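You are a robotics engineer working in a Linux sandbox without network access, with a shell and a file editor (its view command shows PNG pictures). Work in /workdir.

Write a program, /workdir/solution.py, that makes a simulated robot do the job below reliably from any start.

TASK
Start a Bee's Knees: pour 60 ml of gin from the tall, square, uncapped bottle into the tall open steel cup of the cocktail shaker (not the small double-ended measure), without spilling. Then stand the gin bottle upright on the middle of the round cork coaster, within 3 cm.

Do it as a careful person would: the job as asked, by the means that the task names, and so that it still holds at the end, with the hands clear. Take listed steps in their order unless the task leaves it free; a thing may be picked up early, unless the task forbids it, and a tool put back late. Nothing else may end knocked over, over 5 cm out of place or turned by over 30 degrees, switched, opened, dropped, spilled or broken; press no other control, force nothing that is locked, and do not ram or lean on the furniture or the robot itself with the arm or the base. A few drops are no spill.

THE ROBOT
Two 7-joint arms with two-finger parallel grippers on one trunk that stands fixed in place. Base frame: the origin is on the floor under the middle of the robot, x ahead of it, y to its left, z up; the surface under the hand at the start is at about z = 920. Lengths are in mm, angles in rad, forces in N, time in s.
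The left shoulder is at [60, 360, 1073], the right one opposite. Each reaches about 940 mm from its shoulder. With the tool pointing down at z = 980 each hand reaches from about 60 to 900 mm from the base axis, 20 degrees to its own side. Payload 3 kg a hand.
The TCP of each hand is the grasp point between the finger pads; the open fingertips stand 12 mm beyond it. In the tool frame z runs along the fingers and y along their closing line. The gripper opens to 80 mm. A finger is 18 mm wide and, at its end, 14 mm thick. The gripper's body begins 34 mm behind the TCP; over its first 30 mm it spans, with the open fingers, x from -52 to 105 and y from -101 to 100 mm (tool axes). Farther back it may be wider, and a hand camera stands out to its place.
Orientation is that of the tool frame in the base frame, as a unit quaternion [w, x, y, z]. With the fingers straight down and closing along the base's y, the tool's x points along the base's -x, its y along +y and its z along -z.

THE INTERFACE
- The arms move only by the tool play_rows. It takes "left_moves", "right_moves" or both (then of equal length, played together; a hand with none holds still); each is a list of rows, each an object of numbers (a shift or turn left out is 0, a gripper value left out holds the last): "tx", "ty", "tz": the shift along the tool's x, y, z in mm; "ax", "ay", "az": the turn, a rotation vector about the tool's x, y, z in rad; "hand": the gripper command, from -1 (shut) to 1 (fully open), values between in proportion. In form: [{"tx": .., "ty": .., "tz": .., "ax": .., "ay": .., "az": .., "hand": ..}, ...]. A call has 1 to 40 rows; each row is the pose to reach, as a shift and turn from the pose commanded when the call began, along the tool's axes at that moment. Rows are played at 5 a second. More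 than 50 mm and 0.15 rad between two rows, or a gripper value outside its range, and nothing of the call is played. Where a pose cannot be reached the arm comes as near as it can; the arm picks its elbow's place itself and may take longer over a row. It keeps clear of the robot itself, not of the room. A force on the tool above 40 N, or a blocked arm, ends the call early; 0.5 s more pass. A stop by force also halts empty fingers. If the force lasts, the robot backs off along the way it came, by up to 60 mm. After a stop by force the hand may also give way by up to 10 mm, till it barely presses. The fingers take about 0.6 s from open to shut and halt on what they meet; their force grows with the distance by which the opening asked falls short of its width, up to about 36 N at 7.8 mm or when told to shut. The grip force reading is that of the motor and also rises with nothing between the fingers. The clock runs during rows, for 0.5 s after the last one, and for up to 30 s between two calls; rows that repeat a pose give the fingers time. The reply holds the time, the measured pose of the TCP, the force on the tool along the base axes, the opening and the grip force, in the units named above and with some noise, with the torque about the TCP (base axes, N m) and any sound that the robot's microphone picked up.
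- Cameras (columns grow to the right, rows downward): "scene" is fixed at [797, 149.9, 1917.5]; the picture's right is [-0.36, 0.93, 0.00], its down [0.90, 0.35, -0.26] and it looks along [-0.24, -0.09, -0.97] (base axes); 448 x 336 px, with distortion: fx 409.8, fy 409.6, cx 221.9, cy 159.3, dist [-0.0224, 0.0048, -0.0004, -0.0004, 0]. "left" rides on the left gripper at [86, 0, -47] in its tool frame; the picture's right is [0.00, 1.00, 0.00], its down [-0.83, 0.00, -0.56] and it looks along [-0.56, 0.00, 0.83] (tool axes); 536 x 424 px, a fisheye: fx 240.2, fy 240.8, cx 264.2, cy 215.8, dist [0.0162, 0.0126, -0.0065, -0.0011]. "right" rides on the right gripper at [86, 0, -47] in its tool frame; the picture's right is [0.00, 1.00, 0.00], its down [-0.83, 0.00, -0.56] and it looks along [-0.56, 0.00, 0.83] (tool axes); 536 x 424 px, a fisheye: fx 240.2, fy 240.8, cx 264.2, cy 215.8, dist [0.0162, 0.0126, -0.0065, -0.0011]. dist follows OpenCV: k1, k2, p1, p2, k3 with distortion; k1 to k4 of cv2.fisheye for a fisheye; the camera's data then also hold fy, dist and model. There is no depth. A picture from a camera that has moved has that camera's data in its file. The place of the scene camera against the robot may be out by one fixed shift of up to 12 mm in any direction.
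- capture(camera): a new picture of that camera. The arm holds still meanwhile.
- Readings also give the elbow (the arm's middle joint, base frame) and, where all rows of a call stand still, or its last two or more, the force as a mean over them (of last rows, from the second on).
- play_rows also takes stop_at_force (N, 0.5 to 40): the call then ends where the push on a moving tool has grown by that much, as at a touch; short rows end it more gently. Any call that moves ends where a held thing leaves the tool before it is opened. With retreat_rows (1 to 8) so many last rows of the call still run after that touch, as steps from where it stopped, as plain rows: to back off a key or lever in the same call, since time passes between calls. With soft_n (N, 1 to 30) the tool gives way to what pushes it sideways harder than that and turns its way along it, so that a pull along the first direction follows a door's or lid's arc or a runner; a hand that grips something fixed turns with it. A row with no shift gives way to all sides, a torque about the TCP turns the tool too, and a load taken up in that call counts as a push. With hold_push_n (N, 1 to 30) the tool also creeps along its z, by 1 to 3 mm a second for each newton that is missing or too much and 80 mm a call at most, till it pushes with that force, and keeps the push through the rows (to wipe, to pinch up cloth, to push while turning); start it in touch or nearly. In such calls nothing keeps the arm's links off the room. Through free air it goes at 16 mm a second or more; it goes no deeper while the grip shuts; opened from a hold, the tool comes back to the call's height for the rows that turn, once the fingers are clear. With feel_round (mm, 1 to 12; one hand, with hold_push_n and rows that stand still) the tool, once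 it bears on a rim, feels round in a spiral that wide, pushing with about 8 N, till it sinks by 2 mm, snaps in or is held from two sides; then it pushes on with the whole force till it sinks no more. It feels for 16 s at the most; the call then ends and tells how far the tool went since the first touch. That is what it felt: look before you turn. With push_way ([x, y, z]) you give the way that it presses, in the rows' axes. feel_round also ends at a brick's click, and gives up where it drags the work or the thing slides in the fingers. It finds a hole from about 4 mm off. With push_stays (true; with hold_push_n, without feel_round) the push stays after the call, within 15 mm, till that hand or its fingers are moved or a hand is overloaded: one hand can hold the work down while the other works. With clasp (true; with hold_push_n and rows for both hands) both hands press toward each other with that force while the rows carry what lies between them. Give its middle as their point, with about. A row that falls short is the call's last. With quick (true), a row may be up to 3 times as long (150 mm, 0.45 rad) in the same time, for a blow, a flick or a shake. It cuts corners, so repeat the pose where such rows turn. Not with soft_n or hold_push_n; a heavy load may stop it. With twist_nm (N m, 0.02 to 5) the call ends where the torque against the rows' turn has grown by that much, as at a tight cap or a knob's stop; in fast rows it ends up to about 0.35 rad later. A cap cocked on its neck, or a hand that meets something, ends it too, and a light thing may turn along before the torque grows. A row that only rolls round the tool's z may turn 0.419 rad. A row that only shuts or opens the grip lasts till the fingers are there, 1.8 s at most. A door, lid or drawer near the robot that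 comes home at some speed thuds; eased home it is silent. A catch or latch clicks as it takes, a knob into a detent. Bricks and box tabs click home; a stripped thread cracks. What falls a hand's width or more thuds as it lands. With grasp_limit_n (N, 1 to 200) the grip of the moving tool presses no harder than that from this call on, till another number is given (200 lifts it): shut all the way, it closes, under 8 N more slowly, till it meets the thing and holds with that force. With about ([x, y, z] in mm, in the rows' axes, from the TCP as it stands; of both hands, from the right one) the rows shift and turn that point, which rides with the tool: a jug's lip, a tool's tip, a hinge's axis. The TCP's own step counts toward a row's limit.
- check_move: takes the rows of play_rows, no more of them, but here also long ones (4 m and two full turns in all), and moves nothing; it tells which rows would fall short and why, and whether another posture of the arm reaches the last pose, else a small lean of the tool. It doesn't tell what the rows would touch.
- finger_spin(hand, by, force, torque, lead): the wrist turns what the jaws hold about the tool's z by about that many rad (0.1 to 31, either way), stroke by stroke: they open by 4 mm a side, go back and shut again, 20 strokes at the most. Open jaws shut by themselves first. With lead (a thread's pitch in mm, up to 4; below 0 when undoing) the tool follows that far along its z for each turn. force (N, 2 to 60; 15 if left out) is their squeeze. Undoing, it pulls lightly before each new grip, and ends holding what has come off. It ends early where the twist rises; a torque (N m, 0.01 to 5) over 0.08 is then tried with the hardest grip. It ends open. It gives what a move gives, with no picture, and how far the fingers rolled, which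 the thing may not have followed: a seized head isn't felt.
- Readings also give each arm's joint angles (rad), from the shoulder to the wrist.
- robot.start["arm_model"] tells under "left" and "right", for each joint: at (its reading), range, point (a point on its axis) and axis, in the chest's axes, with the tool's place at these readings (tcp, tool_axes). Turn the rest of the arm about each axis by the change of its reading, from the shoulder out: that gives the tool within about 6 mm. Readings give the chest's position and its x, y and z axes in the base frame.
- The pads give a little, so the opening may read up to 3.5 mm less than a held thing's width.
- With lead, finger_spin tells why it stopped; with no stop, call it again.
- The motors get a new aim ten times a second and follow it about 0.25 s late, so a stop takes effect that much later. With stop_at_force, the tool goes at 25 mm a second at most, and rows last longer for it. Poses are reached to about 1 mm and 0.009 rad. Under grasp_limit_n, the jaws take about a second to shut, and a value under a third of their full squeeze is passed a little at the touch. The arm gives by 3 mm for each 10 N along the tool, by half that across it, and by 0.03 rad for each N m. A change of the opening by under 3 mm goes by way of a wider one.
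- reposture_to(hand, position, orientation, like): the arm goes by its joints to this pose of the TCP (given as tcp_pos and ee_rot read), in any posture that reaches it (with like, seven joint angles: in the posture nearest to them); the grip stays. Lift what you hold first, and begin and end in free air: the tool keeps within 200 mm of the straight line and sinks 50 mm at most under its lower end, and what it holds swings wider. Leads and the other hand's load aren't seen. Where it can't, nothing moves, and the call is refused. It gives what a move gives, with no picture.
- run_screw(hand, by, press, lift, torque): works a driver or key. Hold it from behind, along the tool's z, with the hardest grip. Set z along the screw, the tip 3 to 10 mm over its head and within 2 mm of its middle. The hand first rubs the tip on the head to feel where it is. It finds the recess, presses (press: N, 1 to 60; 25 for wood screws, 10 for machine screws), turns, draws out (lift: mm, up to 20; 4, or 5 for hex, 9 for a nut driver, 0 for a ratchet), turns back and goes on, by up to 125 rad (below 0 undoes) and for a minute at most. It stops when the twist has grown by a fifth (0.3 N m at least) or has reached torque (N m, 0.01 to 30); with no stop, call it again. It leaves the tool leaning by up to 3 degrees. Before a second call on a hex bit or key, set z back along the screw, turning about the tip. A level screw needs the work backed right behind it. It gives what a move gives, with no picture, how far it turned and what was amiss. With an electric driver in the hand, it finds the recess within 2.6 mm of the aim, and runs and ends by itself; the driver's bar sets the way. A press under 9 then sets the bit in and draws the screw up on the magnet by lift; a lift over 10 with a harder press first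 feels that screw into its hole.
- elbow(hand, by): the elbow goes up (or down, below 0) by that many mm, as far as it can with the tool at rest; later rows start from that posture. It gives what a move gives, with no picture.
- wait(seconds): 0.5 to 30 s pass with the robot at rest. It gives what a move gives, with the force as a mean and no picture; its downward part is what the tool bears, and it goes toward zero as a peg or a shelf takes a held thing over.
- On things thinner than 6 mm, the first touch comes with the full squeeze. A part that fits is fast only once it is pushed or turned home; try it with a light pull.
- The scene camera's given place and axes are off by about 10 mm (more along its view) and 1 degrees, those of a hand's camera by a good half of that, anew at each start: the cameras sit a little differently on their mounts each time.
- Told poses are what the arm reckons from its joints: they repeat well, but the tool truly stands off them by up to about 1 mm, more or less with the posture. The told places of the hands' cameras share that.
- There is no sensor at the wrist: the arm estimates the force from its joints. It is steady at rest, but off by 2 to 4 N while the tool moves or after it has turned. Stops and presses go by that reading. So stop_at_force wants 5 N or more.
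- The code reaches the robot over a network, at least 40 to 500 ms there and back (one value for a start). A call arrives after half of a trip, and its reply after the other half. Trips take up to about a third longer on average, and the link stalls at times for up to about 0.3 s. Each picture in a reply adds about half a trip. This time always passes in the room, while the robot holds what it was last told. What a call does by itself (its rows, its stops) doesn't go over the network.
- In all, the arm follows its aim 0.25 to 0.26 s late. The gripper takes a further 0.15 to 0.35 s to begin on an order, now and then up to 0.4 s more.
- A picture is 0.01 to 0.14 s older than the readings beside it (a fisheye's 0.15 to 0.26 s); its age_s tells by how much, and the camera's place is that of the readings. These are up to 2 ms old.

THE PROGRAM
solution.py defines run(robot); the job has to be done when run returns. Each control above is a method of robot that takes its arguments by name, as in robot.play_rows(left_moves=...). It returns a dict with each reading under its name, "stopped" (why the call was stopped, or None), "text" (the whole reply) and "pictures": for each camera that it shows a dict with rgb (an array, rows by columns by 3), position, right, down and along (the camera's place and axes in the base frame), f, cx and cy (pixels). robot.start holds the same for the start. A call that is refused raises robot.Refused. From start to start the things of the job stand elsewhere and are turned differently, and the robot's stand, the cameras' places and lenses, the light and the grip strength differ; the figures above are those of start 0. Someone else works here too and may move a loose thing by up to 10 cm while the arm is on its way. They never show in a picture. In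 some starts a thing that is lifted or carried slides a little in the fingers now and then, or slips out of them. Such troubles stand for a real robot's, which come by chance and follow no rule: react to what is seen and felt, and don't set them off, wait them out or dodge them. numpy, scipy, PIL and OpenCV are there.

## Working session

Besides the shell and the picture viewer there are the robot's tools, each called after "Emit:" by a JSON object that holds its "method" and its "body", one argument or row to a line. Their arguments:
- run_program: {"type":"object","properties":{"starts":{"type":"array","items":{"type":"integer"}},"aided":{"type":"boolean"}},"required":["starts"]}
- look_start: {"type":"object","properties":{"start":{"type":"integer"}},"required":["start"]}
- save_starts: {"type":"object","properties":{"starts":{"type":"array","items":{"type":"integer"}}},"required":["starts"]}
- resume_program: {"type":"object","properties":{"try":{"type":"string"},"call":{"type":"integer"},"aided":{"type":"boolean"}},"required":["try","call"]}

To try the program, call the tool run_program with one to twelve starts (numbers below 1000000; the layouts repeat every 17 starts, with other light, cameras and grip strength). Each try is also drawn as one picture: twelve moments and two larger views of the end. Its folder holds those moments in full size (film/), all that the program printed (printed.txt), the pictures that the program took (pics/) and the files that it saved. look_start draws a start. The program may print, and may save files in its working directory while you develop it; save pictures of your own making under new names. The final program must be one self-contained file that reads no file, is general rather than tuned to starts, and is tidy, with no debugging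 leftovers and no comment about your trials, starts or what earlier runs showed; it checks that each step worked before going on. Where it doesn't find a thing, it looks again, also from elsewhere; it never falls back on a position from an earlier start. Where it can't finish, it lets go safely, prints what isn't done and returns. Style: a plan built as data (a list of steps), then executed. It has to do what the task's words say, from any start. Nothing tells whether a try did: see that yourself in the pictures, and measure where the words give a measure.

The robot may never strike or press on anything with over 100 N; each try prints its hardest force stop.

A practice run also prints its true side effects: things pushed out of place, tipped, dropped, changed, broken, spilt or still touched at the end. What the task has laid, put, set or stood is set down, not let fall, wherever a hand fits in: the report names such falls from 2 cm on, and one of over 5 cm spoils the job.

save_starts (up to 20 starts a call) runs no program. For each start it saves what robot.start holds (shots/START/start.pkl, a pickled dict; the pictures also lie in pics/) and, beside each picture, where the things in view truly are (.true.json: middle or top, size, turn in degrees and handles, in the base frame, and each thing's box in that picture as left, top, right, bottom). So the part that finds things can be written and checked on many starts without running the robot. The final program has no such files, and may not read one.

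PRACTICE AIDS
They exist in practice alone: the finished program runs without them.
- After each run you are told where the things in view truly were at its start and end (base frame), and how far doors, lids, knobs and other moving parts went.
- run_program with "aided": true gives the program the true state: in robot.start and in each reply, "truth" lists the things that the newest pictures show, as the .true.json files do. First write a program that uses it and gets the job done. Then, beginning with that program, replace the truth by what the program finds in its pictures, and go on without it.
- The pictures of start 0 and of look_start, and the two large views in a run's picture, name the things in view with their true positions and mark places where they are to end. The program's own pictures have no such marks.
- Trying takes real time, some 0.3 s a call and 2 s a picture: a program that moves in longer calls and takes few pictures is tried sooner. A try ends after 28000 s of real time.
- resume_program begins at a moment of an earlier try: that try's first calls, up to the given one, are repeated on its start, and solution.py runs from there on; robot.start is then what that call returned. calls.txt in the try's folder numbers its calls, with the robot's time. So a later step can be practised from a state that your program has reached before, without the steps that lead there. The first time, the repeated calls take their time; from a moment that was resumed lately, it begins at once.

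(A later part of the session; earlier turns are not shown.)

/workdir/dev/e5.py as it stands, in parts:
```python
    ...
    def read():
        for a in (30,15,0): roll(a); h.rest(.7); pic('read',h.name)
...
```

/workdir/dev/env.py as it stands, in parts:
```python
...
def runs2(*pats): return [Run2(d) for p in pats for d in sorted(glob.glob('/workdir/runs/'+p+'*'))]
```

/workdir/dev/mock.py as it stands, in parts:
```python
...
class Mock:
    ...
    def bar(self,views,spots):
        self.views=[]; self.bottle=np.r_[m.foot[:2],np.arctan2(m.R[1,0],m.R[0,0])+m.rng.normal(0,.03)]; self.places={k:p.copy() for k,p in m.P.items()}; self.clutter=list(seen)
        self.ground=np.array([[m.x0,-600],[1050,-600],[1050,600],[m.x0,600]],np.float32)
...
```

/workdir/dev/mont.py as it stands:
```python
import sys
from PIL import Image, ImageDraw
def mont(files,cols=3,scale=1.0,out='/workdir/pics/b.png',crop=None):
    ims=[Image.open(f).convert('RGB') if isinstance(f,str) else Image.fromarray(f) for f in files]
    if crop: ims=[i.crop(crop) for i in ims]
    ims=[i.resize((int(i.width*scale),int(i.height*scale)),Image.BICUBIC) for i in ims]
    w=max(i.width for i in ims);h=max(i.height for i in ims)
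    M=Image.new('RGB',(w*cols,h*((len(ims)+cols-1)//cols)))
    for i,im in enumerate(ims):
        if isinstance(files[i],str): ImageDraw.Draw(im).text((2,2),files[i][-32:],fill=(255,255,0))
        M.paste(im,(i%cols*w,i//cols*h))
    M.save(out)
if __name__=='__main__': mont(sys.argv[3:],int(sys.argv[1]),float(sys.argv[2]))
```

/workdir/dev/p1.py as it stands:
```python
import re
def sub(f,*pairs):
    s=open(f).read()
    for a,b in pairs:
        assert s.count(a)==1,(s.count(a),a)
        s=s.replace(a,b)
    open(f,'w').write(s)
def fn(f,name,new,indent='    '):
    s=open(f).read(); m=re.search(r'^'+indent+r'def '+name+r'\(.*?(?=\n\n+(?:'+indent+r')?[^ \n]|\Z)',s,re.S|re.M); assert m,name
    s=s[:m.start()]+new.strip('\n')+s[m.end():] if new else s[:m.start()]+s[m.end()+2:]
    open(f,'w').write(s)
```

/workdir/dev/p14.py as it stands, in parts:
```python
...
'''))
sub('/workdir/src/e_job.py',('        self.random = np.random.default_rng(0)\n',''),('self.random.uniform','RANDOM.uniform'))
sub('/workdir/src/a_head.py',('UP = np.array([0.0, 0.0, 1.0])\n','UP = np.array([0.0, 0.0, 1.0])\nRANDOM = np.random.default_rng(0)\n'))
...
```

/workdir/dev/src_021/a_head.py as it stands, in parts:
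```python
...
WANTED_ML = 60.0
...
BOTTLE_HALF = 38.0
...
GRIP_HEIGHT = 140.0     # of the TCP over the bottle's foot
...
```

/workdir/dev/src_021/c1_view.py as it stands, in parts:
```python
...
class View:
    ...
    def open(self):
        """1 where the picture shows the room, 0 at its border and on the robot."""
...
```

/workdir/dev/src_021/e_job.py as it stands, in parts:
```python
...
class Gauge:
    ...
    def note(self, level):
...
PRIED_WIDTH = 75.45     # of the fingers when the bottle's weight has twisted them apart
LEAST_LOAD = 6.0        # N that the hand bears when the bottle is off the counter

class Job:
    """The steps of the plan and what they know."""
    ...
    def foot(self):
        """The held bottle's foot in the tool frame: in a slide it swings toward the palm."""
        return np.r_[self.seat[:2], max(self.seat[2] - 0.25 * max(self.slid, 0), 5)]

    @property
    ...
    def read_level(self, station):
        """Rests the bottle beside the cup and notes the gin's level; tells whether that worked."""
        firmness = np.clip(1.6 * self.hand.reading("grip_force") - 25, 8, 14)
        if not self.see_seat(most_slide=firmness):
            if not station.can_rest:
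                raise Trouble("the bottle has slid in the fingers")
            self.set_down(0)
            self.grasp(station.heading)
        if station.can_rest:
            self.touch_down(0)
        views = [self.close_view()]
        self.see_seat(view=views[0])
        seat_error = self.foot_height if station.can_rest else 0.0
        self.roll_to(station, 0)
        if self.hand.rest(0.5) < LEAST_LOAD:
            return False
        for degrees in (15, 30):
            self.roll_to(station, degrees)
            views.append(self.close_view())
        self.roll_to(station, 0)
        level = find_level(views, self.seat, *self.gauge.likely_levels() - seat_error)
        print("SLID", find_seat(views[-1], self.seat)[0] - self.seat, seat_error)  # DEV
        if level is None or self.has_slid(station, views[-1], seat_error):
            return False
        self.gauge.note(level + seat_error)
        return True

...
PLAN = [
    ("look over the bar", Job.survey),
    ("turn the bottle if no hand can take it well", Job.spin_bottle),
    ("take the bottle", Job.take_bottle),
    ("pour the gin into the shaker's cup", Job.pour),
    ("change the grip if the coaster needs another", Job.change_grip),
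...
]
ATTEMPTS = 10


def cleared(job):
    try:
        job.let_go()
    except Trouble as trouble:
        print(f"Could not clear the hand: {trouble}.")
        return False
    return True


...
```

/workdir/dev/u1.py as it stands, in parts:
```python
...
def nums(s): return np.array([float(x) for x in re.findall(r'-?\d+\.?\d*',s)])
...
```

```bash
cd /workdir; cat src/c1_view.py src/c2_shape.py src/c3_find.py
```

```text
# ---------------------------------------------------------------- pictures

CAMERA_IN_TOOL = np.array([86.0, 0.0, -47.0])
CAMERA_AXES_IN_TOOL = np.array([[0, -0.827, -0.562], [1, 0, 0], [0, -0.562, 0.827]])
# The outline of an open finger's white side, which faces the camera, in the tool frame.
FINGER_OUTLINE = np.array([(9.5, 48.8, -4.5), (9.5, 48.8, 10), (9.5, 54, 10), (9.5, 54, -4.5),
                           (9.5, 66, -21.5), (9.5, 66, -28.5)])
AS_TOLD = np.zeros(6)
WORK_AREA = ((100.0, 1180.0), (-675.0, 675.0))
BOTTLE_AREA = ((180.0, 1100.0), (-520.0, 520.0))


def blur(image, sigma):
    return cv2.GaussianBlur(image, (0, 0), sigma)


def lookup(image, pixels):
    """The image's values at these pixels (an array of any shape by 2), zero outside it."""
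    flat = pixels.reshape(-1, 2).astype(np.float32)
    padded = np.zeros(((len(flat) // 1024 + 1) * 1024, 2), np.float32)
    padded[:len(flat)] = flat
    values = cv2.remap(image, padded.reshape(-1, 1024, 2), None, cv2.INTER_LINEAR)
    return values.reshape(len(padded), -1)[:len(flat)].reshape(pixels.shape[:-1] + image.shape[2:])


def lattice(*values):
    """All combinations of these values, one in each row."""
    return np.stack(np.meshgrid(*values, indexing="ij"), -1).reshape(-1, len(values))


def climb(score, start, steps, halvings):
    """The top of score (a function of many rows at once) near start, and its height."""
    moves = lattice(*[(0, -step, step) if step else (0,) for step in steps])
    best = np.array(start, float)
    for _ in range(12 + 3 * halvings):
        scores = score(best + moves)
        best = best + moves[scores.argmax()]
        if scores.argmax() == 0:
            if not halvings:
                break
            moves, halvings = moves / 2, halvings - 1
    return best, scores.max()


def counter_grid(step, height=0.0, area=WORK_AREA):
    x, y = np.meshgrid(np.arange(*area[0], step), np.arange(*area[1], step), indexing="ij")
    return np.stack([x, y, np.full_like(x, COUNTER_Z + height)], -1)


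def edge_field(tones):
    """For each pixel, the doubled angle of the gradient as a vector, near 1 long at an edge."""
    du = cv2.Scharr(tones, cv2.CV_32F, 1, 0, scale=1 / 32)
    dv = cv2.Scharr(tones, cv2.CV_32F, 0, 1, scale=1 / 32)
    uu, vv, uv = (cv2.transform(a * b, np.full((1, 3), 1 / 3))
                  for a, b in ((du, du), (dv, dv), (du, dv)))
    energy = uu + vv
    return np.dstack([uu - vv, 2 * uv]) / (energy + 0.7 * blur(energy, 3) + 0.006)[..., None]


class View:
    """A picture with its camera. A mount is the camera's true turn and shift off the told."""

    def __init__(self, camera, picture, mount=AS_TOLD, in_the_way=(), fingers_in_the_way=True):
        self.camera, self.picture = camera, picture
        self.in_the_way, self.fingers_in_the_way = in_the_way, fingers_in_the_way
        self.fisheye = picture["model"] == "fisheye"
        self.told_axes = np.column_stack([picture[key] for key in ("right", "down", "along")])
        self.remount(mount)

    @property
    def rgb(self):
        return np.asarray(self.picture["rgb"], np.float32)

    @property
    def tones(self):
        return np.sqrt(self.rgb + 4)

    def remount(self, mount):
        self.mount = mount
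        self.axes = self.told_axes @ turn(mount[:3])
        self.position = self.picture["position"] + self.told_axes @ mount[3:]
        self._open, self._edges = None, {}

    def project(self, points):
        lens, k = self.picture, self.picture["dist"]
        x, y, z = np.moveaxis((points - self.position) @ self.axes, -1, 0)
        if self.fisheye:
            radius = np.hypot(x, y) + 1e-9
            angle = np.minimum(np.arctan2(radius, z), 1.5)
            scale = angle * np.polyval([*k[::-1], 1], angle ** 2) / radius
            u, v = x * scale, y * scale
        else:
            a, b = x / np.maximum(z, 1), y / np.maximum(z, 1)
            r2 = a * a + b * b
            scale = np.polyval([k[4], k[1], k[0], 1], np.minimum(r2, 1))
            u = a * scale + 2 * k[2] * a * b + k[3] * (r2 + 2 * a * a)
            v = b * scale + 2 * k[3] * a * b + k[2] * (r2 + 2 * b * b)
        return np.stack([lens["f"] * u + lens["cx"], lens["fy"] * v + lens["cy"]], -1)

    def rays(self, pixels):
        """Unit rays through these pixels, in the camera's axes."""
        lens, k = self.picture, self.picture["dist"]
        flat = (pixels - [lens["cx"], lens["cy"]]) / [lens["f"], lens["fy"]]
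        bent = norm(flat)[..., None] + 1e-9
        terms = [*k[::-1], 1] if self.fisheye else [k[4], k[1], k[0], 1]
        radius = bent
        for _ in range(6):
            radius = bent / np.polyval(terms, np.minimum(radius, 1.4) ** 2)
        angle = radius if self.fisheye else np.arctan(radius)
        return np.concatenate([flat / bent * np.sin(angle), np.cos(angle)], -1)

    @property
    def open(self):
        """1 where the picture shows the room, 0 at its border and on the robot."""
        if self._open is None:
            mask = np.zeros(self.rgb.shape[:2], bool)
            mask[3:-3, 3:-3] = True
            rays = self.rays(np.indices(mask.shape, np.float32)[::-1].transpose(1, 2, 0))
            for middle, radius in self.in_the_way:
                toward = (middle - self.position) @ self.axes
                mask &= rays @ toward < np.sqrt(max(toward @ toward - radius ** 2, 0))
            if self.fisheye:
                mask &= rays[..., 2] > np.cos(1.08)
                rays = rays @ (CAMERA_AXES_IN_TOOL @ turn(self.mount[:3])).T
                eye = CAMERA_IN_TOOL + CAMERA_AXES_IN_TOOL @ self.mount[3:]
                rays /= np.maximum(-rays[..., :1], 1e-3)
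                mask &= (eye + (eye[0] - 25) * rays)[..., 2] > -31
                for x in (-10, 12) if self.fingers_in_the_way else ():
                    _, y, z = np.moveaxis(eye + (eye[0] - x) * rays, -1, 0)
                    mask &= (z > 16) | (np.abs(y) < 35) | (np.abs(y) > np.minimum(78, 68 - z))
            self._open = mask.astype(np.float32)
        return self._open

    def sees(self, points):
        return lookup(self.open, self.project(points))

    def edges(self, sigma):
        """The picture's edge field, spread over sigma pixels."""
        if sigma not in self._edges:
            field = edge_field(blur(self.tones, 0.6)) * self.open[..., None]
            self._edges[sigma] = blur(field, sigma) * max(1, sigma / 1.2) ** 0.7
        return self._edges[sigma]

    def support(self, points, tangents, sigma):
        """How well the picture shows an edge along each tangent, from -1 to 1."""
        pixels = self.project(points)
        du, dv = np.moveaxis(self.project(points + tangents) - pixels, -1, 0)
        field = lookup(self.edges(sigma), pixels)
        return ((field[..., 0] * (dv * dv - du * du) - field[..., 1] * 2 * du * dv)
                / (du * du + dv * dv + 1e-9))


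def counter_matches(views):
    """Spots of the counter's pattern that two views share, as (view, view, ray, ray)."""
    step, half, search = 2.5, 14, 11
    grid = counter_grid(step)
    plans = []
    for view in views:
        pixels = view.project(grid)
        plan = np.log(lookup(blur(view.rgb.mean(2), 0.6), pixels) + 10)
        plan = blur(plan, 1.2) - blur(plan, 6)
        offset = view.position - grid
        usable = lookup(view.open, pixels) * (offset[..., 2] > 0.55 * norm(offset))
        plans.append((plan / np.sqrt(blur(plan ** 2, 6) + 1e-3),
                      ndimage.minimum_filter(usable, 2 * half + 9) > 0.5))
    reach = half + search
    spots = list(itertools.product(*(range(reach, size - reach, 18) for size in grid.shape[:2])))
    matches = []
    for (a, (plan_a, usable_a)), (b, (plan_b, usable_b)) in itertools.combinations(
            enumerate(plans), 2):
        pairs = []
        for i, j in spots:
            if not (usable_a[i, j] and usable_b[i, j]):
                continue
            fit = cv2.matchTemplate(plan_b[i - reach:i + reach + 1, j - reach:j + reach + 1],
                                    plan_a[i - half:i + half + 1, j - half:j + half + 1],
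                                    cv2.TM_CCOEFF_NORMED)
            peak = lone_peak(fit)
            if peak is not None:
                pairs.append((grid[i, j], grid[i, j] + np.r_[step * (peak - search), 0]))
        if pairs:
            rays = [view.rays(view.project(points))
                    for view, points in zip((views[a], views[b]), np.swapaxes(pairs, 0, 1))]
            matches += [(a, b, *pair) for pair in zip(*rays)]
    return matches


def lone_peak(fit):
    """The place of a correlation's peak, to a fraction of a cell, if it is high and alone."""
    i, j = np.unravel_index(fit.argmax(), fit.shape)
    if fit[i, j] < 0.6 or not (0 < i < fit.shape[0] - 1 and 0 < j < fit.shape[1] - 1):
        return None
    rest = fit.copy()
    rest[max(i - 3, 0):i + 4, max(j - 3, 0):j + 4] = -1
    if rest.max() > fit[i, j] - 0.15:
        return None
    near = fit[i - 1:i + 2, j - 1:j + 2].astype(float)
    mixed = (near[2, 2] + near[0, 0] - near[0, 2] - near[2, 0]) / 4
    curve = [[np.diff(near[:, 1], 2)[0], mixed], [mixed, np.diff(near[1], 2)[0]]]
    slope = [(near[2, 1] - near[0, 1]) / 2, (near[1, 2] - near[1, 0]) / 2]
    return np.array([i, j]) - np.clip(np.linalg.pinv(curve) @ slope, -1, 1)


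def finger_middle(views):
    """The middle between a hand's open fingers in its camera's axes, as told and as seen."""
    lens = View(views[0].camera, {**views[0].picture, "position": np.zeros(3),
                                  **dict(zip(("right", "down", "along"), np.eye(3)))})
    darkest = np.min([view.tones.mean(2) for view in views], 0)
    points = np.linspace(FINGER_OUTLINE[:-1], FINGER_OUTLINE[1:], 8)[1:-1]
    inward = np.cross(np.diff(FINGER_OUTLINE, axis=0), [1, 0, 0])
    inward /= norm(inward)[:, None]

    def in_camera(points):
        return (np.reshape(points, (-1, 3)) - CAMERA_IN_TOOL) @ CAMERA_AXES_IN_TOOL

    def tone(points, shifts, depth):
        both = in_camera([points, points * [1, -1, 1]])
        return lookup(blur(darkest, 1.5 * depth), lens.project(both - shifts[:, None])).mean(1)

    def contrast(shifts, depth=0.7):
        return (tone(points + depth * inward, shifts, depth)
                - tone(points - depth * inward, shifts, depth))

    shifts = lattice(*[np.arange(-24, 25, 2.0)] * 3)
    rough = np.concatenate([contrast(part, 2.0) for part in np.array_split(shifts, 10)])
    shift, height = climb(contrast, shifts[rough.argmax()], (1, 1, 1), 4)
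    if height < 1:
        raise Trouble(f"the {lens.camera} camera does not show its fingers")
    told = in_camera(FINGER_OUTLINE[3] * [1, 0, 1])[0]
    return told, told - shift


def calibrate(views):
    """The cameras' mounts that fit the fingers and the counter's pattern, and its spots."""
    cameras = sorted({view.camera for view in views})
    matches = counter_matches(views)
    if len(matches) < 40:
        raise Trouble("the cameras could not be calibrated on the counter")
    first, second, first_rays, second_rays = map(np.array, zip(*matches))
    fingers = {index: finger_middle([view for view in views if view.camera == camera])
               for index, camera in enumerate(cameras) if camera != "scene"}
    camera_of = np.array([cameras.index(view.camera) for view in views])
    told_axes = np.array([view.told_axes for view in views])
    told_places = np.array([view.picture["position"] for view in views])
    spread = np.array([0.01, 0.01, 0.01, 5, 5, 5])

    def spots(mounts):
        axes = told_axes @ turn(mounts[camera_of, :3])
        places = told_places + np.einsum("nij,nj->ni", told_axes, mounts[camera_of, 3:])
        for index, rays in ((first, first_rays), (second, second_rays)):
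            rays = np.einsum("nij,nj->ni", axes[index], rays)
            yield places[index, :2] + rays[:, :2] * (COUNTER_Z - places[index, 2:]) / rays[:, 2:]

    def misfit(scaled):
        mounts = scaled.reshape(-1, 6) * spread
        misses = [50 * (turn(mounts[index, :3]) @ seen + mounts[index, 3:] - told)
                  for index, (told, seen) in fingers.items()]
        apart = np.subtract(*spots(mounts))
        apart = np.sign(apart) * tolerance * np.sqrt(np.log1p((apart / tolerance) ** 2))
        return np.r_[apart.ravel(), np.ravel(misses), 0.3 * scaled]

    scaled = np.zeros(6 * len(cameras))
    for tolerance in (8.0, 3.0, 1.0):
        scaled = optimize.least_squares(misfit, scaled, ftol=1e-5).x
    mounts = scaled.reshape(-1, 6) * spread
    here, there = spots(mounts)
    return dict(zip(cameras, mounts)), here[norm(here - there) < 2.5]


# ---------------------------------------------------------------- the bottle's shape

# Height, half width and squareness (a superellipse's power) of the bottle's sections.
BOTTLE_SECTIONS = np.array([
    (0, 38, 6), (185, 38, 6), (195, 37.8, 6), (205, 36.9, 5.6), (215, 35.1, 4.7), (225, 32.3, 3.4),
    (235, 27.4, 2.6), (243, 21.3, 2.2), (250, 16.4, 2.05), (256, 14.8, 2), (264, 14.4, 2),
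    (304, 14.4, 2)])


def section(heights, angles, inset=0.0):
    """Points of the glass, or this far inside it, from the middle of the bottle's foot."""
    half, power = np.moveaxis(interpolate.pchip_interpolate(
        BOTTLE_SECTIONS[:, 0], BOTTLE_SECTIONS[:, 1:], heights), -1, 0)
    reach = (np.abs(np.cos(angles)) ** power + np.abs(np.sin(angles)) ** power) ** (-1 / power)
    return way(angles) * ((half - inset) * reach)[..., None] + heights[..., None] * UP


INNER_WALL = section(np.zeros(72), np.radians(np.arange(0, 360, 5)), WALL)
LEVELS = (145.0, 200.0)     # between which the gin's surface is looked for


class Glass:
    """The bottle's outer surface at some heights."""

    def __init__(self, heights):
        heights, angles = np.meshgrid(heights, np.radians(np.arange(0, 360, 3)), indexing="ij")
        self.points = section(heights, angles)
        normals = np.cross(section(heights, angles + 1e-3) - self.points,
                           section(heights + 0.1, angles) - self.points)
        self.normals = normals / norm(normals)[..., None]

    def outline(self, eye, foot, axes):
        """Points, normals and tangents of the outline seen from eye, for a bottle so placed."""
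        facing = (((eye - foot) @ axes - self.points) * self.normals).sum(-1)
        ring, spot = np.nonzero(facing * np.roll(facing, 1, 1) < 0)
        share = (facing[ring, spot] / (facing[ring, spot] - facing[ring, spot - 1]))[:, None]
        points, normals = (((1 - share) * values[ring, spot] + share * values[ring, spot - 1])
                           @ axes.T for values in (self.points, self.normals))
        tangents = np.cross(normals, foot + points - eye)
        return foot + points, normals, tangents / norm(tangents)[:, None]


# ---------------------------------------------------------------- finding things

RING = way(np.radians(np.arange(0, 360, 10)))
RING_TANGENTS = np.cross(UP, RING)
WHOLE_GLASS = Glass(np.r_[np.arange(15, 180, 8.0), np.arange(180, 282, 5.0)])


def level_edges(views, grid):
    """The views' edge fields laid on one level grid and averaged, as complex numbers."""
    total, weights = 0, 1
    for view in views:
        pixels = view.project(grid)
        distance = norm(view.position - grid)
        weight = (cv2.erode(lookup(view.open, pixels), np.ones((5, 5)))
                  * np.clip(((view.position[2] - grid[..., 2]) / distance - 0.3) / 0.4, 0, 1)
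                  * np.minimum(1, 2 * view.picture["f"] / distance))
        total = total + weight * (edge_field(blur(lookup(view.tones, pixels), 0.6)) @ [1, 1j])
        weights = weights + weight
    return (total / weights).astype(np.complex64)


def consensus(supports, seen):
    """The mean support of what is in sight; of many views, those that give most are left out."""
    spare = max(0, len(supports) - 7)
    return (np.sort(supports, 0)[:len(supports) - spare].sum(0)
            / np.maximum(np.sum(seen, 0) - spare, len(supports) / 3))


def ring_support(views, rings):
    """How well the views show each level ring (x, y, radius, height)."""
    x, y, radius, height = rings.T
    points = (np.column_stack([x, y, COUNTER_Z + height])[:, None]
              + radius[:, None, None] * RING)
    return consensus([view.support(points, RING_TANGENTS, 0.8).mean(1) for view in views],
                     [view.sees(points).mean(1) for view in views])


def ring_filter(radius, step):
    """The spectrum of a filter that finds rings of this radius in the edges on a level grid."""
    x, y = np.meshgrid(*(fft.fftfreq(size, 1 / (size * step))
                         for size in counter_grid(step).shape[:2]), indexing="ij")
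    narrow, wide = (np.exp(-0.5 * ((np.hypot(x, y) - radius) / width) ** 2) for width in (1.5, 7))
    ring = (narrow / narrow.sum() - wide / wide.sum() / 2) * min(1, radius / 40) ** 0.3
    return fft.fft2(ring * np.exp(-2j * np.arctan2(x, y))).astype(np.complex64)


def find_rings(views):
    """Level rings, as rims of round things are: rows of x, y, radius, height and support."""
    step = 2.5
    filters = {radius: ring_filter(radius, step) for radius in np.arange(14, 95, 2.5)}
    candidates = []
    for height in np.arange(6, 215, 7.0):
        grid = counter_grid(step, height)
        spectrum = fft.fft2(level_edges(views, grid))
        best, radii = np.zeros((2, *spectrum.shape), np.float32)
        for radius, ring in filters.items():
            votes = fft.ifft2(ring * spectrum).real
            radii[votes > best] = radius
            best = np.maximum(best, votes)
        for i, j in np.argwhere((best > 0.09) & (best == ndimage.maximum_filter(best, 9))):
            candidates.append((*grid[i, j, :2], radii[i, j], height))
    rings = np.reshape(candidates, (-1, 4))
    return np.column_stack([rings, ring_support(views, rings)])


@dataclass(frozen=True)
class Kind:
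    """A round thing: its level rings, the plainest first, and its side, as (radius, height)."""
    name: str
    least: float            # the support from which on it counts as seen
    rings: tuple
    side: tuple = ()

    def lines(self, eye, places):
        """Points and tangents of the lines that it shows to an eye, at each of these places."""
        feet = np.c_[places, np.full(len(places), COUNTER_Z)][:, None]
        aside = np.cross(feet - eye, UP)
        aside /= norm(aside)[..., None]
        lines = [(feet + radius * RING + height * UP, RING_TANGENTS + 0 * feet)
                 for radius, height in self.rings]
        for ends, sense in itertools.product(zip(self.side, self.side[1:]), (-1, 1)):
            profile = np.linspace(*ends, 20 // (len(self.side) - 1))[1:-1]
            points = feet + sense * profile[:, :1] * aside + profile[:, 1:] * UP
            lines.append((points, np.gradient(points, axis=1) / 8))
        return [np.concatenate(part, 1) for part in zip(*lines)]

    def support(self, views, places, sigma=0.8):
        lines = [self.lines(view.position, places) for view in views]
        return consensus([view.support(*line, sigma).mean(1) for view, line in zip(views, lines)],
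                         [view.sees(line[0]).mean(1) for view, line in zip(views, lines)])

    def fit(self, views, place):
        """The place near this one where the views show it best, and its support."""
        return climb(partial(self.support, views), place, (1, 1), 1)

    def is_at(self, views, place):
        support = self.support(views, place + lattice(*[np.linspace(-3, 3, 5)] * 2)).max()
        print("AGAIN", self.name, len(views), round(support, 2))  # DEV
        return support > self.least

    def search(self, views, place):
        """Its best fit within the distance by which someone may have moved it."""
        shifts = lattice(*[np.arange(-120, 121, 3.0)] * 2)
        places = place + shifts[norm(shifts) <= 120]
        rough = np.concatenate([self.support(views, part) for part in np.array_split(places, 10)])
        starts = [place, *places[np.argsort(-rough)[:6]]]
        return max((self.fit(views, start) for start in starts), key=lambda fit: fit[1])

    def candidates(self, views, rings):
        """Its fits at the rings that are like its plainest, the best first."""
        alike = rings[(np.abs(rings[:, 2:4] - self.rings[0]) < [5, 12]).all(1)]
        return sorted((self.fit(views, ring[:2]) for ring in alike), key=lambda fit: -fit[1])

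    def post(self, place):
        radius, height = np.max(self.rings, 0)
        return (place[0], place[1], radius + 1, COUNTER_Z + height + 2)


CUP = Kind("shaker's cup", 0.11, ((41.5, 150), (30, 0)), ((42, 150), (30, 0)))
CUP_RIM = Kind("rim of the shaker's cup", 0.2, CUP.rings[:1])
COASTER = Kind("coaster", 0.25, ((50.5, 4),))
BARWARE = (Kind("glass", 0.11, ((44, 112), (44, 94), (35, 2))),
           Kind("coupe", 0.11, ((44, 118), (39, 92), (36, 2))),
           Kind("measure", 0.1, ((25, 118), (22, 0)), ((25, 118), (9, 55), (22, 0))),
           Kind("shaker's lid", 0.12, ((17, 72), (41, 26), (44, 6))))


def bottle_support(views, poses, floor, sigma):
    """How well the views show the outline of a bottle standing at each (x, y, yaw)."""
    total, weights = np.zeros(len(poses)), 40.0
    foot = over(poses[:, :2].mean(0), floor)
    shifts = np.c_[poses[:, :2] - foot[:2], np.zeros(len(poses))][:, None]
    yaws = np.unique(poses[:, 2])
    for view, yaw in itertools.product(views, yaws):
        points, normals, tangents = WHOLE_GLASS.outline(view.position, foot, turn(yaw * UP))
        rays = points - view.position
        pixel = norm(rays)[:, None] / view.picture["f"]
        weight = view.sees(points) * np.minimum(1, 2 * norm(rays[:, :2]) / norm(rays) / pixel[:, 0])
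        points = points + shifts[poses[:, 2] == yaw]
        outside = points + (2 + sigma) * pixel * normals
        total[poses[:, 2] == yaw] += (view.support(points, tangents, sigma)
                                      - 0.6 * view.support(outside, tangents, sigma)) @ weight
        weights += weight.sum() / len(yaws)
    return total / weights


def fit_bottle(views, xy, floor):
    """The pose (x, y, yaw) near xy that fits the views best, and its support."""
    poses = lattice(*(np.arange(-6, 7, 3) + value for value in xy), np.radians(range(0, 90, 15)))
    start = poses[bottle_support(views, poses, floor, 1.5).argmax()]
    return climb(partial(bottle_support, views, floor=floor, sigma=1.0), start, (1.6, 1.6, 0.08), 3)


def surface_support(views, poses, floor, sigma):
    """How well the views show the foot and the gin's surface at each (x, y, yaw, level)."""
    ring = INNER_WALL @ turn(np.outer(poses[:, 2], UP)).transpose(0, 2, 1)
    tangents = (np.roll(ring, -1, 1) - np.roll(ring, 1, 1)) / 8
    feet = np.c_[poses[:, :2], np.full(len(poses), COUNTER_Z + floor)][:, None]
    total, weights = 0, 20.0
    for view, height in itertools.product(views, (4.5, poses[:, 3, None, None])):
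        points = feet + ring + height * UP
        weight = view.sees(points) * np.minimum(1, view.picture["f"] / norm(points - view.position))
        total = total + (weight * view.support(points, tangents, sigma)).sum(1)
        weights += weight.sum(1).mean()
    return total / weights


def refine_bottle(views, pose, floor):
    """The pose again, now with the level lines that show its yaw best."""
    def support(poses):
        return (bottle_support(views, poses[:, :3], floor, 1.0)
                + surface_support(views, poses, floor, 1.0))

    poses = lattice(pose[:1], pose[1:2], pose[2] + np.radians(np.arange(-18, 19, 3)),
                    np.arange(*LEVELS))
    start = poses[surface_support(views, poses, floor, 1.5).argmax()]
    return climb(support, start, (0.8, 0.8, 0.02, 0.6), 2)[0][:3]


def bottle_candidates(views):
    """Places where the views show two upright edges about a bottle's width apart."""
    grid = counter_grid(6.0, area=BOTTLE_AREA)
    total, weights = 0, 1
    for view in views:
        rays = grid + 100 * UP - view.position
        aside = 44 * np.cross(rays, UP) / norm(rays[..., :2])[..., None]
        weight = np.minimum(1, 2 * view.picture["f"] * norm(rays[..., :2]) / norm(rays) ** 2)
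        sides = [np.mean([view.support(grid + side * aside + height * UP, UP, 2.0)
                          for height in range(20, 200, 25)], 0) for side in (-1, 1)]
        total = total + weight * (np.minimum(*sides) + 0.3 * np.maximum(*sides))
        weights = weights + weight * view.sees(grid + 100 * UP)
    score = total / weights
    score -= blur(score, 5)
    peaks = score == ndimage.maximum_filter(score, 7)
    return grid[peaks][np.argsort(-score[peaks])[:8], :2]


def warmth(views, place):
    """How much redder than blue a disc on the counter is, against the pictures' own cast."""
    points = over(place, COASTER_HEIGHT) + np.vstack([radius * RING for radius in (15, 30, 40)])
    red, _, blue = sum(view.sees(points) @ lookup(view.rgb, view.project(points))
                       / view.rgb.mean((0, 1)) for view in views)
    return (red - blue) / (red + blue + 1e-9)


class Bar:
    """What stands on the counter, as a survey's views show it."""

    def __init__(self, views, bare_spots):
        self.views = views
        rings = find_rings(views)
        self.bottle, support = max((fit_bottle(views, xy, floor) for xy in bottle_candidates(views)
                                    for floor in (0, COASTER_HEIGHT)), key=lambda fit: fit[1])
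        if support < 0.16:
            raise Trouble("the gin bottle was not found")
        cups = [place for place, support in CUP.candidates(views, rings)
                if support > CUP.least and norm(place - self.bottle[:2]) > 70]
        coasters = [place for place, support in COASTER.candidates(views, rings)
                    if support > COASTER.least
                    and (warmth(views, place) > 0.12 or norm(place - self.bottle[:2]) < 30)]
        for kind, found in ((CUP, cups), (COASTER, coasters)):
            if not found:
                raise Trouble(f"the {kind.name} was not found")
        self.places = {CUP: cups[0], COASTER: coasters[0]}
        self.bottle = refine_bottle(views, self.bottle, self.floor)
        known = np.array([self.bottle[:2], *self.places.values()])
        posts = [kind.post(place) for kind in BARWARE
                 for place, support in kind.candidates(views, rings) if support > kind.least]
        posts += [(x, y, radius + 2, COUNTER_Z + height + 5)
                  for x, y, radius, height, support in rings if support > 0.25]
        self.clutter = []
        for post in sorted(map(np.array, posts), key=lambda post: -post[3]):
            if norm(known - post[:2]).min() > 25 + post[2] and not any(
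                    norm(post[:2] - kept[:2]) + post[2] < kept[2] + 4 for kept in self.clutter):
                self.clutter.append(post)
        self.ground = cv2.convexHull(np.vstack(
            [bare_spots, *(place + 70 * RING[:, :2] for place in known)]).astype(np.float32))

    @property
    def floor(self):
        """How high over the counter the bottle stands."""
        return COASTER_HEIGHT if self.off_coaster < COASTER_RADIUS else 0.0

    @property
    def off_coaster(self):
        return norm(self.bottle[:2] - self.places[COASTER])

    def can_stand(self, xy):
        """Whether there is free counter for the bottle at this place."""
        posts = np.array(self.clutter + [kind.post(place) for kind, place in self.places.items()])
        return (cv2.pointPolygonTest(self.ground, tuple(map(float, xy)), True) > 55
                and (norm(posts[:, :2] - xy) - posts[:, 2]).min() > 55)
```

```bash
cd /workdir/dev; cat pr2.py; python pr2.py 021; ls /workdir/ /workdir/tries 2>/dev/null | head -60
```

```text
from env import *
from u1 import nums
for r in runs2(*sys.argv[1:]):
    L=[nums(l[3]) for l in r.lines if l[2]=='LEVEL']; F=[nums(l[3])[5] for l in r.lines if l[2]=='SEAT']; R=np.array([nums(l[3]) for l in r.lines if l[2]=='READ'])
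    if L: print(r.name[9:],'F%.0f'%np.median(F),L[0][0],' | '.join('%.0f (%s on%.1f)'%(l[1],'%.1fx%d'%tuple(l[2:4]) if len(l)>4 else '-',l[-1]) for l in L[1:]),'reads %d/%d min %.2f ratio %.1f'%(len(L),len(R),R[:,1].min(),(R[:,1]/np.maximum(R[:,2],.01)).min()))
1020 F20 188.2 20 (83.5x6 on81.0) | 36 (83.8x5 on81.5) | 49 (83.9x4 on81.6) | 55 (83.9x2 on81.7) | 60 (- on81.7) reads 6/11 min 0.09 ratio 1.1
1022 F32 186.9 32 (83.5x6 on80.7) | 46 (83.2x4 on80.9) | 55 (83.5x2 on80.9) | 60 (82.6x2 on80.8) reads 5/6 min 0.30 ratio 1.9
1023 F45 187.4 28 (83.5x6 on80.9) | 50 (83.6x4 on80.7) | 57 (82.9x2 on80.7) | 57 (82.3x2 on81.0) | 60 (82.5x2 on80.9) reads 6/9 min 0.13 ratio 1.2
51001 F34 186.5 30 (83.5x6 on80.8) | 47 (83.4x4 on80.9) | 57 (83.5x2 on80.7) | 59 (82.3x2 on80.8) reads 5/5 min 0.35 ratio 2.9
51006 F23 185.1 23 (83.5x6 on81.0) | 34 (83.6x5 on81.5) | 47 (84.0x4 on81.7) | 55 (84.2x2 on81.8) | 56 (83.6x2 on82.1) | 57 (83.7x2 on82.3) | 64 (- on82.3) reads 8/9 min 0.22 ratio 1.6
51008 F23 188.0 3 (- on80.5) | 19 (83.5x6 on81.0) | 39 (83.8x5 on81.3) | 40 (- on81.3) | 55 (83.8x3 on81.1) | 48 (- on81.1) | 54 (83.5x2 on81.3) | 57 (83.2x2 on81.4) | 63 (82.9x2 on81.1) reads 10/14 min 0.20 ratio 1.7
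51010 F33 186.7 37 (83.5x6 on80.5) | 51 (83.2x3 on80.5) | 56 (82.7x2 on80.7) | 60 (82.4x2 on80.6) reads 5/5 min 0.23 ratio 5.8
51011 F36 186.6 35 (83.5x6 on80.6) | 48 (83.0x4 on80.7) | 56 (83.1x2 on80.7) | 58 (82.4x2 on80.8) reads 5/5 min 0.29 ratio 2.7
51012 F28 186.7 28 (83.5x6 on80.9) | 42 (83.6x4 on81.2) | 58 (83.6x3 on80.8) reads 4/4 min 0.32 ratio 2.8
51013 F28 186.5 19 (83.5x6 on81.0) | 47 (83.8x5 on80.9) | 53 (83.4x2 on81.1) | 57 (83.0x2 on81.2) | 61 (82.7x2 on81.1) reads 6/6 min 0.36 ratio 4.5
51014 F27 186.7 26 (83.5x6 on81.0) | 35 (83.4x5 on81.5) | 48 (83.9x4 on81.6) | 59 (84.1x2 on81.3) reads 5/5 min 0.21 ratio 1.9
51016 F22 186.2 17 (83.5x6 on81.0) | 38 (83.5x6 on81.3) | 51 (83.9x3 on81.3) | 54 (- on81.3) | 50 (- on81.3) | 54 (83.5x2 on81.6) | 57 (83.5x2 on81.8) | 59 (83.4x2 on81.8) reads 9/10 min 0.08 ratio 2.2
/workdir/:
dev
list_truth.py
pics
runs
shots
solution.py
src
start0
```

```bash
cd /workdir/dev; cat > pr3.py <<'E'
from env import *
from u1 import nums
for r in runs2(*sys.argv[1:]):
    out=[];seat=None;se=0;w=0
    for l in r.lines:
        if l[2]=='SEAT': n=nums(l[3]); seat=n[:3]; w=n[4]; F=n[5]
        if l[2]=='SLID' and 'felt' not in l[3]: se=nums(l[3])[-1]
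        if l[2]=='LEVEL':
            n=nums(l[3]); out.append((n[0],-seat[0]-140,se,seat[2],seat[1],len(n)>4,w))
    if not out: continue
    o=np.array(out); s=o[:,1]+o[:,2]
    print(r.name[9:],'F%.0f'%F)
    print('   lev ',*['%6.1f'%v for v in o[:,0]])
    print('   slid',*['%6.1f'%v for v in s])
    print('   serr',*['%6.1f'%v for v in o[:,2]])
    print('   ml  ',*['%6.1f'%v for v in (o[0,0]-o[:,0])*4.75])
    c=o[:,0]-.07*np.maximum(s,0)
    print('   cor ',*['%6.1f'%v for v in (c[0]-c)*4.75])
E
python pr3.py 020 021
```

```text
Traceback (most recent call last):
  File "/workdir/dev/pr3.py", line 3, in <module>
    for r in runs2(*sys.argv[1:]):
             ~~~~~^^^^^^^^^^^^^^^
  File "/workdir/dev/env.py", line 77, in runs2
    def runs2(*pats): return [Run2(d) for p in pats for d in sorted(glob.glob('/workdir/runs/'+p+'*'))]
                              ~~~~^^^
  File "/workdir/dev/env.py", line 59, in __init__
    s.dir=name if '/' in name else glob.glob('/workdir/runs/'+name+'*')[0]; s.name=os.path.basename(s.dir); s.log=pickle.load(open(s.dir+'/log.pkl','rb')); s.pics=[]; R={}; T={}
                                                                                                                              ~~~~^^^^^^^^^^^^^^^^^^^^^^^
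FileNotFoundError: [Errno 2] No such file or directory: '/workdir/runs/020_start1020/log.pkl'
```

```bash
cd /workdir/dev; sed -i "s#for d in sorted(glob.glob('/workdir/runs/'+p+'\*'))\]#for d in sorted(glob.glob('/workdir/runs/'+p+'*')) if os.path.exists(d+'/log.pkl')]#" env.py; tail -2 env.py; python pr3.py 020 021
```

```text
        return out
def runs2(*pats): return [Run2(d) for p in pats for d in sorted(glob.glob('/workdir/runs/'+p+'*')) if os.path.exists(d+'/log.pkl')]
1024 F28
   lev   187.0  182.9  178.6  175.4  174.2
   slid   15.3    0.3    6.9   12.6    8.2
   serr    0.6    0.7    0.6    0.6    0.3
   ml      0.0   19.5   39.9   55.1   60.8
   cor     0.0   14.5   37.1   54.2   58.4
1025 F32
   lev   187.8  181.2  177.7  175.7  175.7  175.1
   slid   10.4   10.8    0.6    0.9    4.0    0.1
   serr    0.2    0.2    0.2    0.2    0.3    0.4
   ml      0.0   31.4   48.0   57.5   57.5   60.3
   cor     0.0   31.5   44.7   54.3   55.3   56.9
1027 F21
   lev   186.6  183.5  180.9  178.8  175.3  175.1  173.2
   slid    1.7    4.8    7.8   -0.2    1.9    4.2    6.7
   serr    1.4    1.4    1.1    3.1    2.4    3.7    1.5
   ml      0.0   14.7   27.1   37.0   53.7   54.6   63.7
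   cor     0.0   15.8   29.1   36.5   53.7   55.5   65.3
1028 F21
   lev   187.8  184.4  179.1  175.3
   slid    9.3    0.9    6.0    6.0
   serr   -0.4   -0.5    4.9    5.0
   ml      0.0   16.2   41.3   59.4
   cor     0.0   13.4   40.2   58.3
1029 F42
   lev   186.4  179.7  175.9  174.1
   slid   -0.4   -0.4   -0.4   -0.4
   serr    0.3    0.4    0.5    0.5
   ml      0.0   31.8   49.9   58.4
   cor     0.0   31.8   49.9   58.4
1030 F36
   lev   185.8  178.6  176.2  173.9  173.5
   slid    3.5    3.5    4.2    4.1    4.2
   serr    0.0    0.0    0.0    0.0    0.0
   ml      0.0   34.2   45.6   56.5   58.4
   cor     0.0   34.2   45.8   56.7   58.7
1032 F44
   lev   187.6  181.0  177.3  175.7  175.1
   slid    5.2    8.5    8.5    0.3   10.5
   serr   -0.3   -0.2   -0.2    0.2   -0.3
   ml      0.0   31.3   48.9   56.5   59.4
   cor     0.0   32.4   50.0   54.9   61.1
1035 F24
   lev   186.3  180.4  178.1  177.4  174.1  173.6
   slid    2.6    3.6   15.4    0.0    6.1   -0.1
   serr    0.4    0.1    0.5    0.5    0.7    0.8
   ml      0.0   28.0   39.0   42.3   58.0   60.3
   cor     0.0   28.4   43.2   41.4   59.1   59.5
1036 F26
   lev   185.9  179.2  175.9  174.4  173.5
   slid    0.2    0.6    0.9    1.3    1.3
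   serr   -0.4   -0.3   -0.2   -0.1   -0.6
   ml      0.0   31.8   47.5   54.6   58.9
   cor     0.0   32.0   47.7   55.0   59.3
1020 F20
   lev   188.2  184.0  180.7  177.9  176.6  175.5
   slid    5.3    0.6    5.4    0.8    0.5    9.9
   serr    2.4    2.6    2.1    2.4    2.8    2.4
   ml      0.0   19.9   35.6   48.9   55.1   60.3
   cor     0.0   18.4   35.7   47.4   53.5   61.9
1022 F32
   lev   186.9  180.1  177.2  175.3  174.2
   slid   14.1    0.8   14.0   14.1    0.5
   serr    0.5    1.2    0.8    0.7    1.0
   ml      0.0   32.3   46.1   55.1   60.3
   cor     0.0   27.9   46.0   55.1   55.8
1023 F45
   lev   187.4  181.5  176.8  175.4  175.4  174.7
   slid    5.7   11.4    8.6    0.4   13.6   13.8
   serr    0.7    0.9    1.1    1.2    1.6    1.5
   ml      0.0   28.0   50.3   57.0   57.0   60.3
   cor     0.0   29.9   51.3   55.2   59.6   63.0
51001 F34
   lev   186.5  180.1  176.7  174.5  174.0
   slid   -0.1    0.3    0.1    0.2    0.1
   serr    1.5    1.7    1.7    1.0    0.9
   ml      0.0   30.4   46.6   57.0   59.4
   cor     0.0   30.5   46.6   57.1   59.4
51006 F23
   lev   185.1  180.2  177.9  175.2  173.6  173.3  173.0  171.6
   slid   -0.5    1.2   -0.5    1.6    3.7    6.1    8.9    0.4
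   serr   -0.1   -0.8   -0.8   -1.1   -1.0   -1.4   -1.2   -0.9
   ml      0.0   23.3   34.2   47.0   54.6   56.0   57.5   64.1
   cor     0.0   23.7   34.2   47.6   55.9   58.1   60.4   64.3
51008 F23
   lev   188.0  187.3  183.9  179.7  179.6  176.5  177.8  176.6  175.9  174.7
   slid   10.6    6.6    1.1    9.6    0.7    2.5    2.9    5.6    7.4    0.1
   serr    1.3    1.3    2.4    0.9    1.5    1.4    1.1    1.8    1.4    2.2
   ml      0.0    3.3   19.5   39.4   39.9   54.6   48.4   54.2   57.5   63.2
   cor     0.0    2.0   16.3   39.1   36.6   51.9   45.9   52.5   56.4   59.7
51010 F33
   lev   186.7  178.9  176.0  175.0  174.1
   slid    0.4    0.7    0.8    0.9    0.9
   serr    1.0    1.3    1.1    1.0    0.6
   ml      0.0   37.0   50.8   55.6   59.8
   cor     0.0   37.1   51.0   55.7   60.0
51011 F35
   lev   186.6  179.2  176.4  174.8  174.3
   slid    0.6    0.3    0.5    0.6    0.8
   serr    0.3    0.0    0.1    0.1    0.3
   ml      0.0   35.2   48.4   56.0   58.4
   cor     0.0   35.1   48.4   56.0   58.5
51012 F29
   lev   186.7  180.7  177.8  174.4
   slid   -0.3    0.0    0.5    0.2
   serr    1.1    0.2    0.5    0.6
   ml      0.0   28.5   42.3   58.4
   cor     0.0   28.5   42.4   58.5
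51013 F28
   lev   186.5  182.5  176.6  175.3  174.4  173.7
   slid   -0.2    0.8    0.6    0.6    0.9    0.8
   serr    1.8    1.8    0.8    0.8    1.1    0.8
   ml      0.0   19.0   47.0   53.2   57.5   60.8
   cor     0.0   19.3   47.2   53.4   57.8   61.1
51014 F27
   lev   186.7  181.2  179.4  176.7  174.3
   slid    3.9    5.0   13.0    0.5    4.7
   serr    0.1    0.4    0.2    1.0    0.1
   ml      0.0   26.1   34.7   47.5   58.9
   cor     0.0   26.5   37.7   46.4   59.2
51016 F22
   lev   186.2  182.6  178.2  175.4  174.8  175.6  174.9  174.3  173.7
   slid    8.8    0.0    1.4    2.7   -0.5    8.5   -0.2    0.6    9.4
   serr    0.2    0.2    0.3    0.3    0.3    0.1    0.7    0.3    0.7
   ml      0.0   17.1   38.0   51.3   54.1   50.3   53.7   56.5   59.4
   cor     0.0   14.2   35.5   49.3   51.2   50.3   50.7   53.8   59.6
```

```bash
cd /workdir/dev; cat > q9.py <<'E'
from p1 import *
f='/workdir/src/e_job.py'
sub(f,
('''LEAST_LOAD = 6.0 ''','''LEAN_PER_MM = 0.0018    # by which the bottle's foot swings toward the palm as it slides
LEAST_LOAD = 6.0 '''),
('''        """The held bottle's foot in the tool frame: in a slide it swings toward the palm."""
        return np.r_[self.seat[:2], max(self.seat[2] - 0.25 * max(self.slid, 0), 5)]
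''','''        """The held bottle's foot in the tool frame, with the lean that a slide gives it."""
        swing = GRIP_HEIGHT * LEAN_PER_MM * max(self.slid, 0)
        return np.r_[self.seat[:2], max(self.seat[2] - swing, 5)]
'''),
('''        self.gauge.note(level + seat_error)
''','''        on_its_edge = BOTTLE_HALF * LEAN_PER_MM * np.clip(self.slid + seat_error, 0, 12)
        self.gauge.note(level + seat_error - on_its_edge * station.can_rest)
'''))
s=open(f).read()
s=s[:s.index('def cleared(job):')]+'''def execute(plan, job):
    """Runs the steps in turn, and tells whether all of them worked."""
    for name, step in plan:
        try:
            step(job)
        except Trouble as trouble:
            print(f"Could not {name}: {trouble}.")
            return False
        if job.done:
            break
    return True


def run(robot):
    job = Job(robot)
    robot.job = job  # DEV
    for _ in range(ATTEMPTS):
        if execute(PLAN, job):
            print(f"Done: {job.gauge.poured:.0f} ml are poured, and the bottle stands "
                  f"{job.bar.off_coaster:.0f} mm from the coaster's middle.")
            return
        if not any(execute(RETREAT, job) for _ in range(3)):
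            break
    print(f"Not done: {job.gauge.poured:.0f} of {WANTED_ML:.0f} ml are poured, "
          "and the bottle was not seen to stand on the coaster.")
'''
s=s.replace(''']
ATTEMPTS = 10''',''']
RETREAT = [("put the bottle down and clear the hand", Job.let_go)]
ATTEMPTS = 10''')
open(f,'w').write(s)
E
python q9.py; cat mm.sh; grep -n "Done\|Not done\|Could not" mock.py; (time sh mm.sh "seed=5,slide=.02") 2>&1 | tail -30
```

```text
#!/bin/sh
python mock.py "$1" 0 1 2 3 4 5 6 7 8 9 > m1.txt 2>&1 & python mock.py "$1" 10 11 12 13 14 15 16 > m2.txt 2>&1; wait; cat m1.txt m2.txt | sed 's/Could not [^:]*: //g; s/  */ /g' | awk '{ if (length($0)>170) print substr($0,1,100) " ... " substr($0,length($0)-60); else print }'
71:    env.print=lambda *a: (not a[0].isupper() or a[0] in verbose) and a[0][:4]!='Done' and print(*[np.round(x*1,1) if not isinstance(x,str) else x for x in a],end=' | ')
0 ml 60 off 2 gap (27, 94) calls 214 13s
1 ml 60 off 0 gap (40, 52) calls 150 8s
2 ml 61 off 2 gap (29, 89) calls 201 11s
3 ml 57 off 2 gap (23, 40) calls 154 8s
4 ml 56 off 4 gap (40, 51) calls 166 8s
5 ml 61 off 2 gap (40, 52) calls 166 8s
6 ml 60 off 0 gap (40, 53) calls 151 8s
7 ml 58 off 2 gap (38, 160) calls 165 9s
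8 ml 62 off 0 gap (26, 85) calls 197 14s
9 ml 60 off 0 gap (38, 144) calls 150 9s
10 ml 58 off 0 gap (23, 100) calls 181 11s
11 ml 58 off 2 gap (40, 53) calls 151 8s
12 ml 60 off 0 gap (23, 194) calls 206 41s
13 ml 62 off 0 gap (28, 39) calls 148 9s
14 ml 57 off 2 gap (40, 52) calls 149 10s
15 ml 57 off 2 gap (32, 88) calls 199 16s
16 ml 58 off 0 gap (39, 172) calls 178 16s

real	1m50.921s
user	3m19.429s
sys	0m6.253s
```

```bash
cd /workdir/dev; cat > final.sh <<'E'
#!/bin/sh
cd /workdir; cat src/*.py | grep -v '# DEV$' > solution.py
python - <<'P'
import ast,re,collections
s=open('/workdir/solution.py').read(); t=ast.parse(s)
for i,l in enumerate(s.splitlines(),1):
    if len(l)>100 or l!=l.rstrip(): print('LONG',i,l)
    if 'print(' in l: print('print',i,l.strip()[:70])
words=collections.Counter(re.findall(r'[A-Za-z_]\w*',s))
for n in ast.walk(t):
    if isinstance(n,(ast.FunctionDef,ast.ClassDef)) and words[n.name]<2 and not n.name.startswith('__') : print('unused',n.name)
    if isinstance(n,ast.Name) and isinstance(n.ctx,ast.Store) and words[n.id]<2: print('unused',n.id)
    if isinstance(n,ast.alias) and words[n.asname or n.name]<2: print('unused import',n.name)
    if isinstance(n,ast.FunctionDef):
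        st={m.id for m in ast.walk(n) if isinstance(m,ast.Name) and isinstance(m.ctx,ast.Store)}|{a.arg for a in n.args.args}
        ld={m.id for m in ast.walk(n) if isinstance(m,ast.Name) and isinstance(m.ctx,ast.Load)}
        if st-ld-{'_','self'}: print('unused local',n.name,st-ld-{'_'})
print(len(s.splitlines()),'lines')
P
E
sh final.sh; grep -n -i "trial\|start \|earlier\|debug\|truth\|open(" ../solution.py
```

```text
print 1744 print(f"Could not {name}: {trouble}.")
print 1755 print(f"Done: {job.gauge.poured:.0f} ml are poured, and the bottle sta
print 1760 print(f"Not done: {job.gauge.poured:.0f} of {WANTED_ML:.0f} ml are pou
unused run
1761 lines
362:        """Postures from start to goal that keep the bottle upright and high, or None."""
383:            for earlier in reversed(came_from):
384:                picks.insert(0, earlier[picks[0]])
396:        """Postures from start to goal for the empty hand, well off everything, or None."""
565:    def open(self):
869:        return max((self.fit(views, start) for start in starts), key=lambda fit: fit[1])
912:    start = poses[bottle_support(views, poses, floor, 1.5).argmax()]
938:    start = poses[surface_support(views, poses, floor, 1.5).argmax()]
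1049:                 for start in (last, np.vstack(layers)[rough.argmax()]))
```

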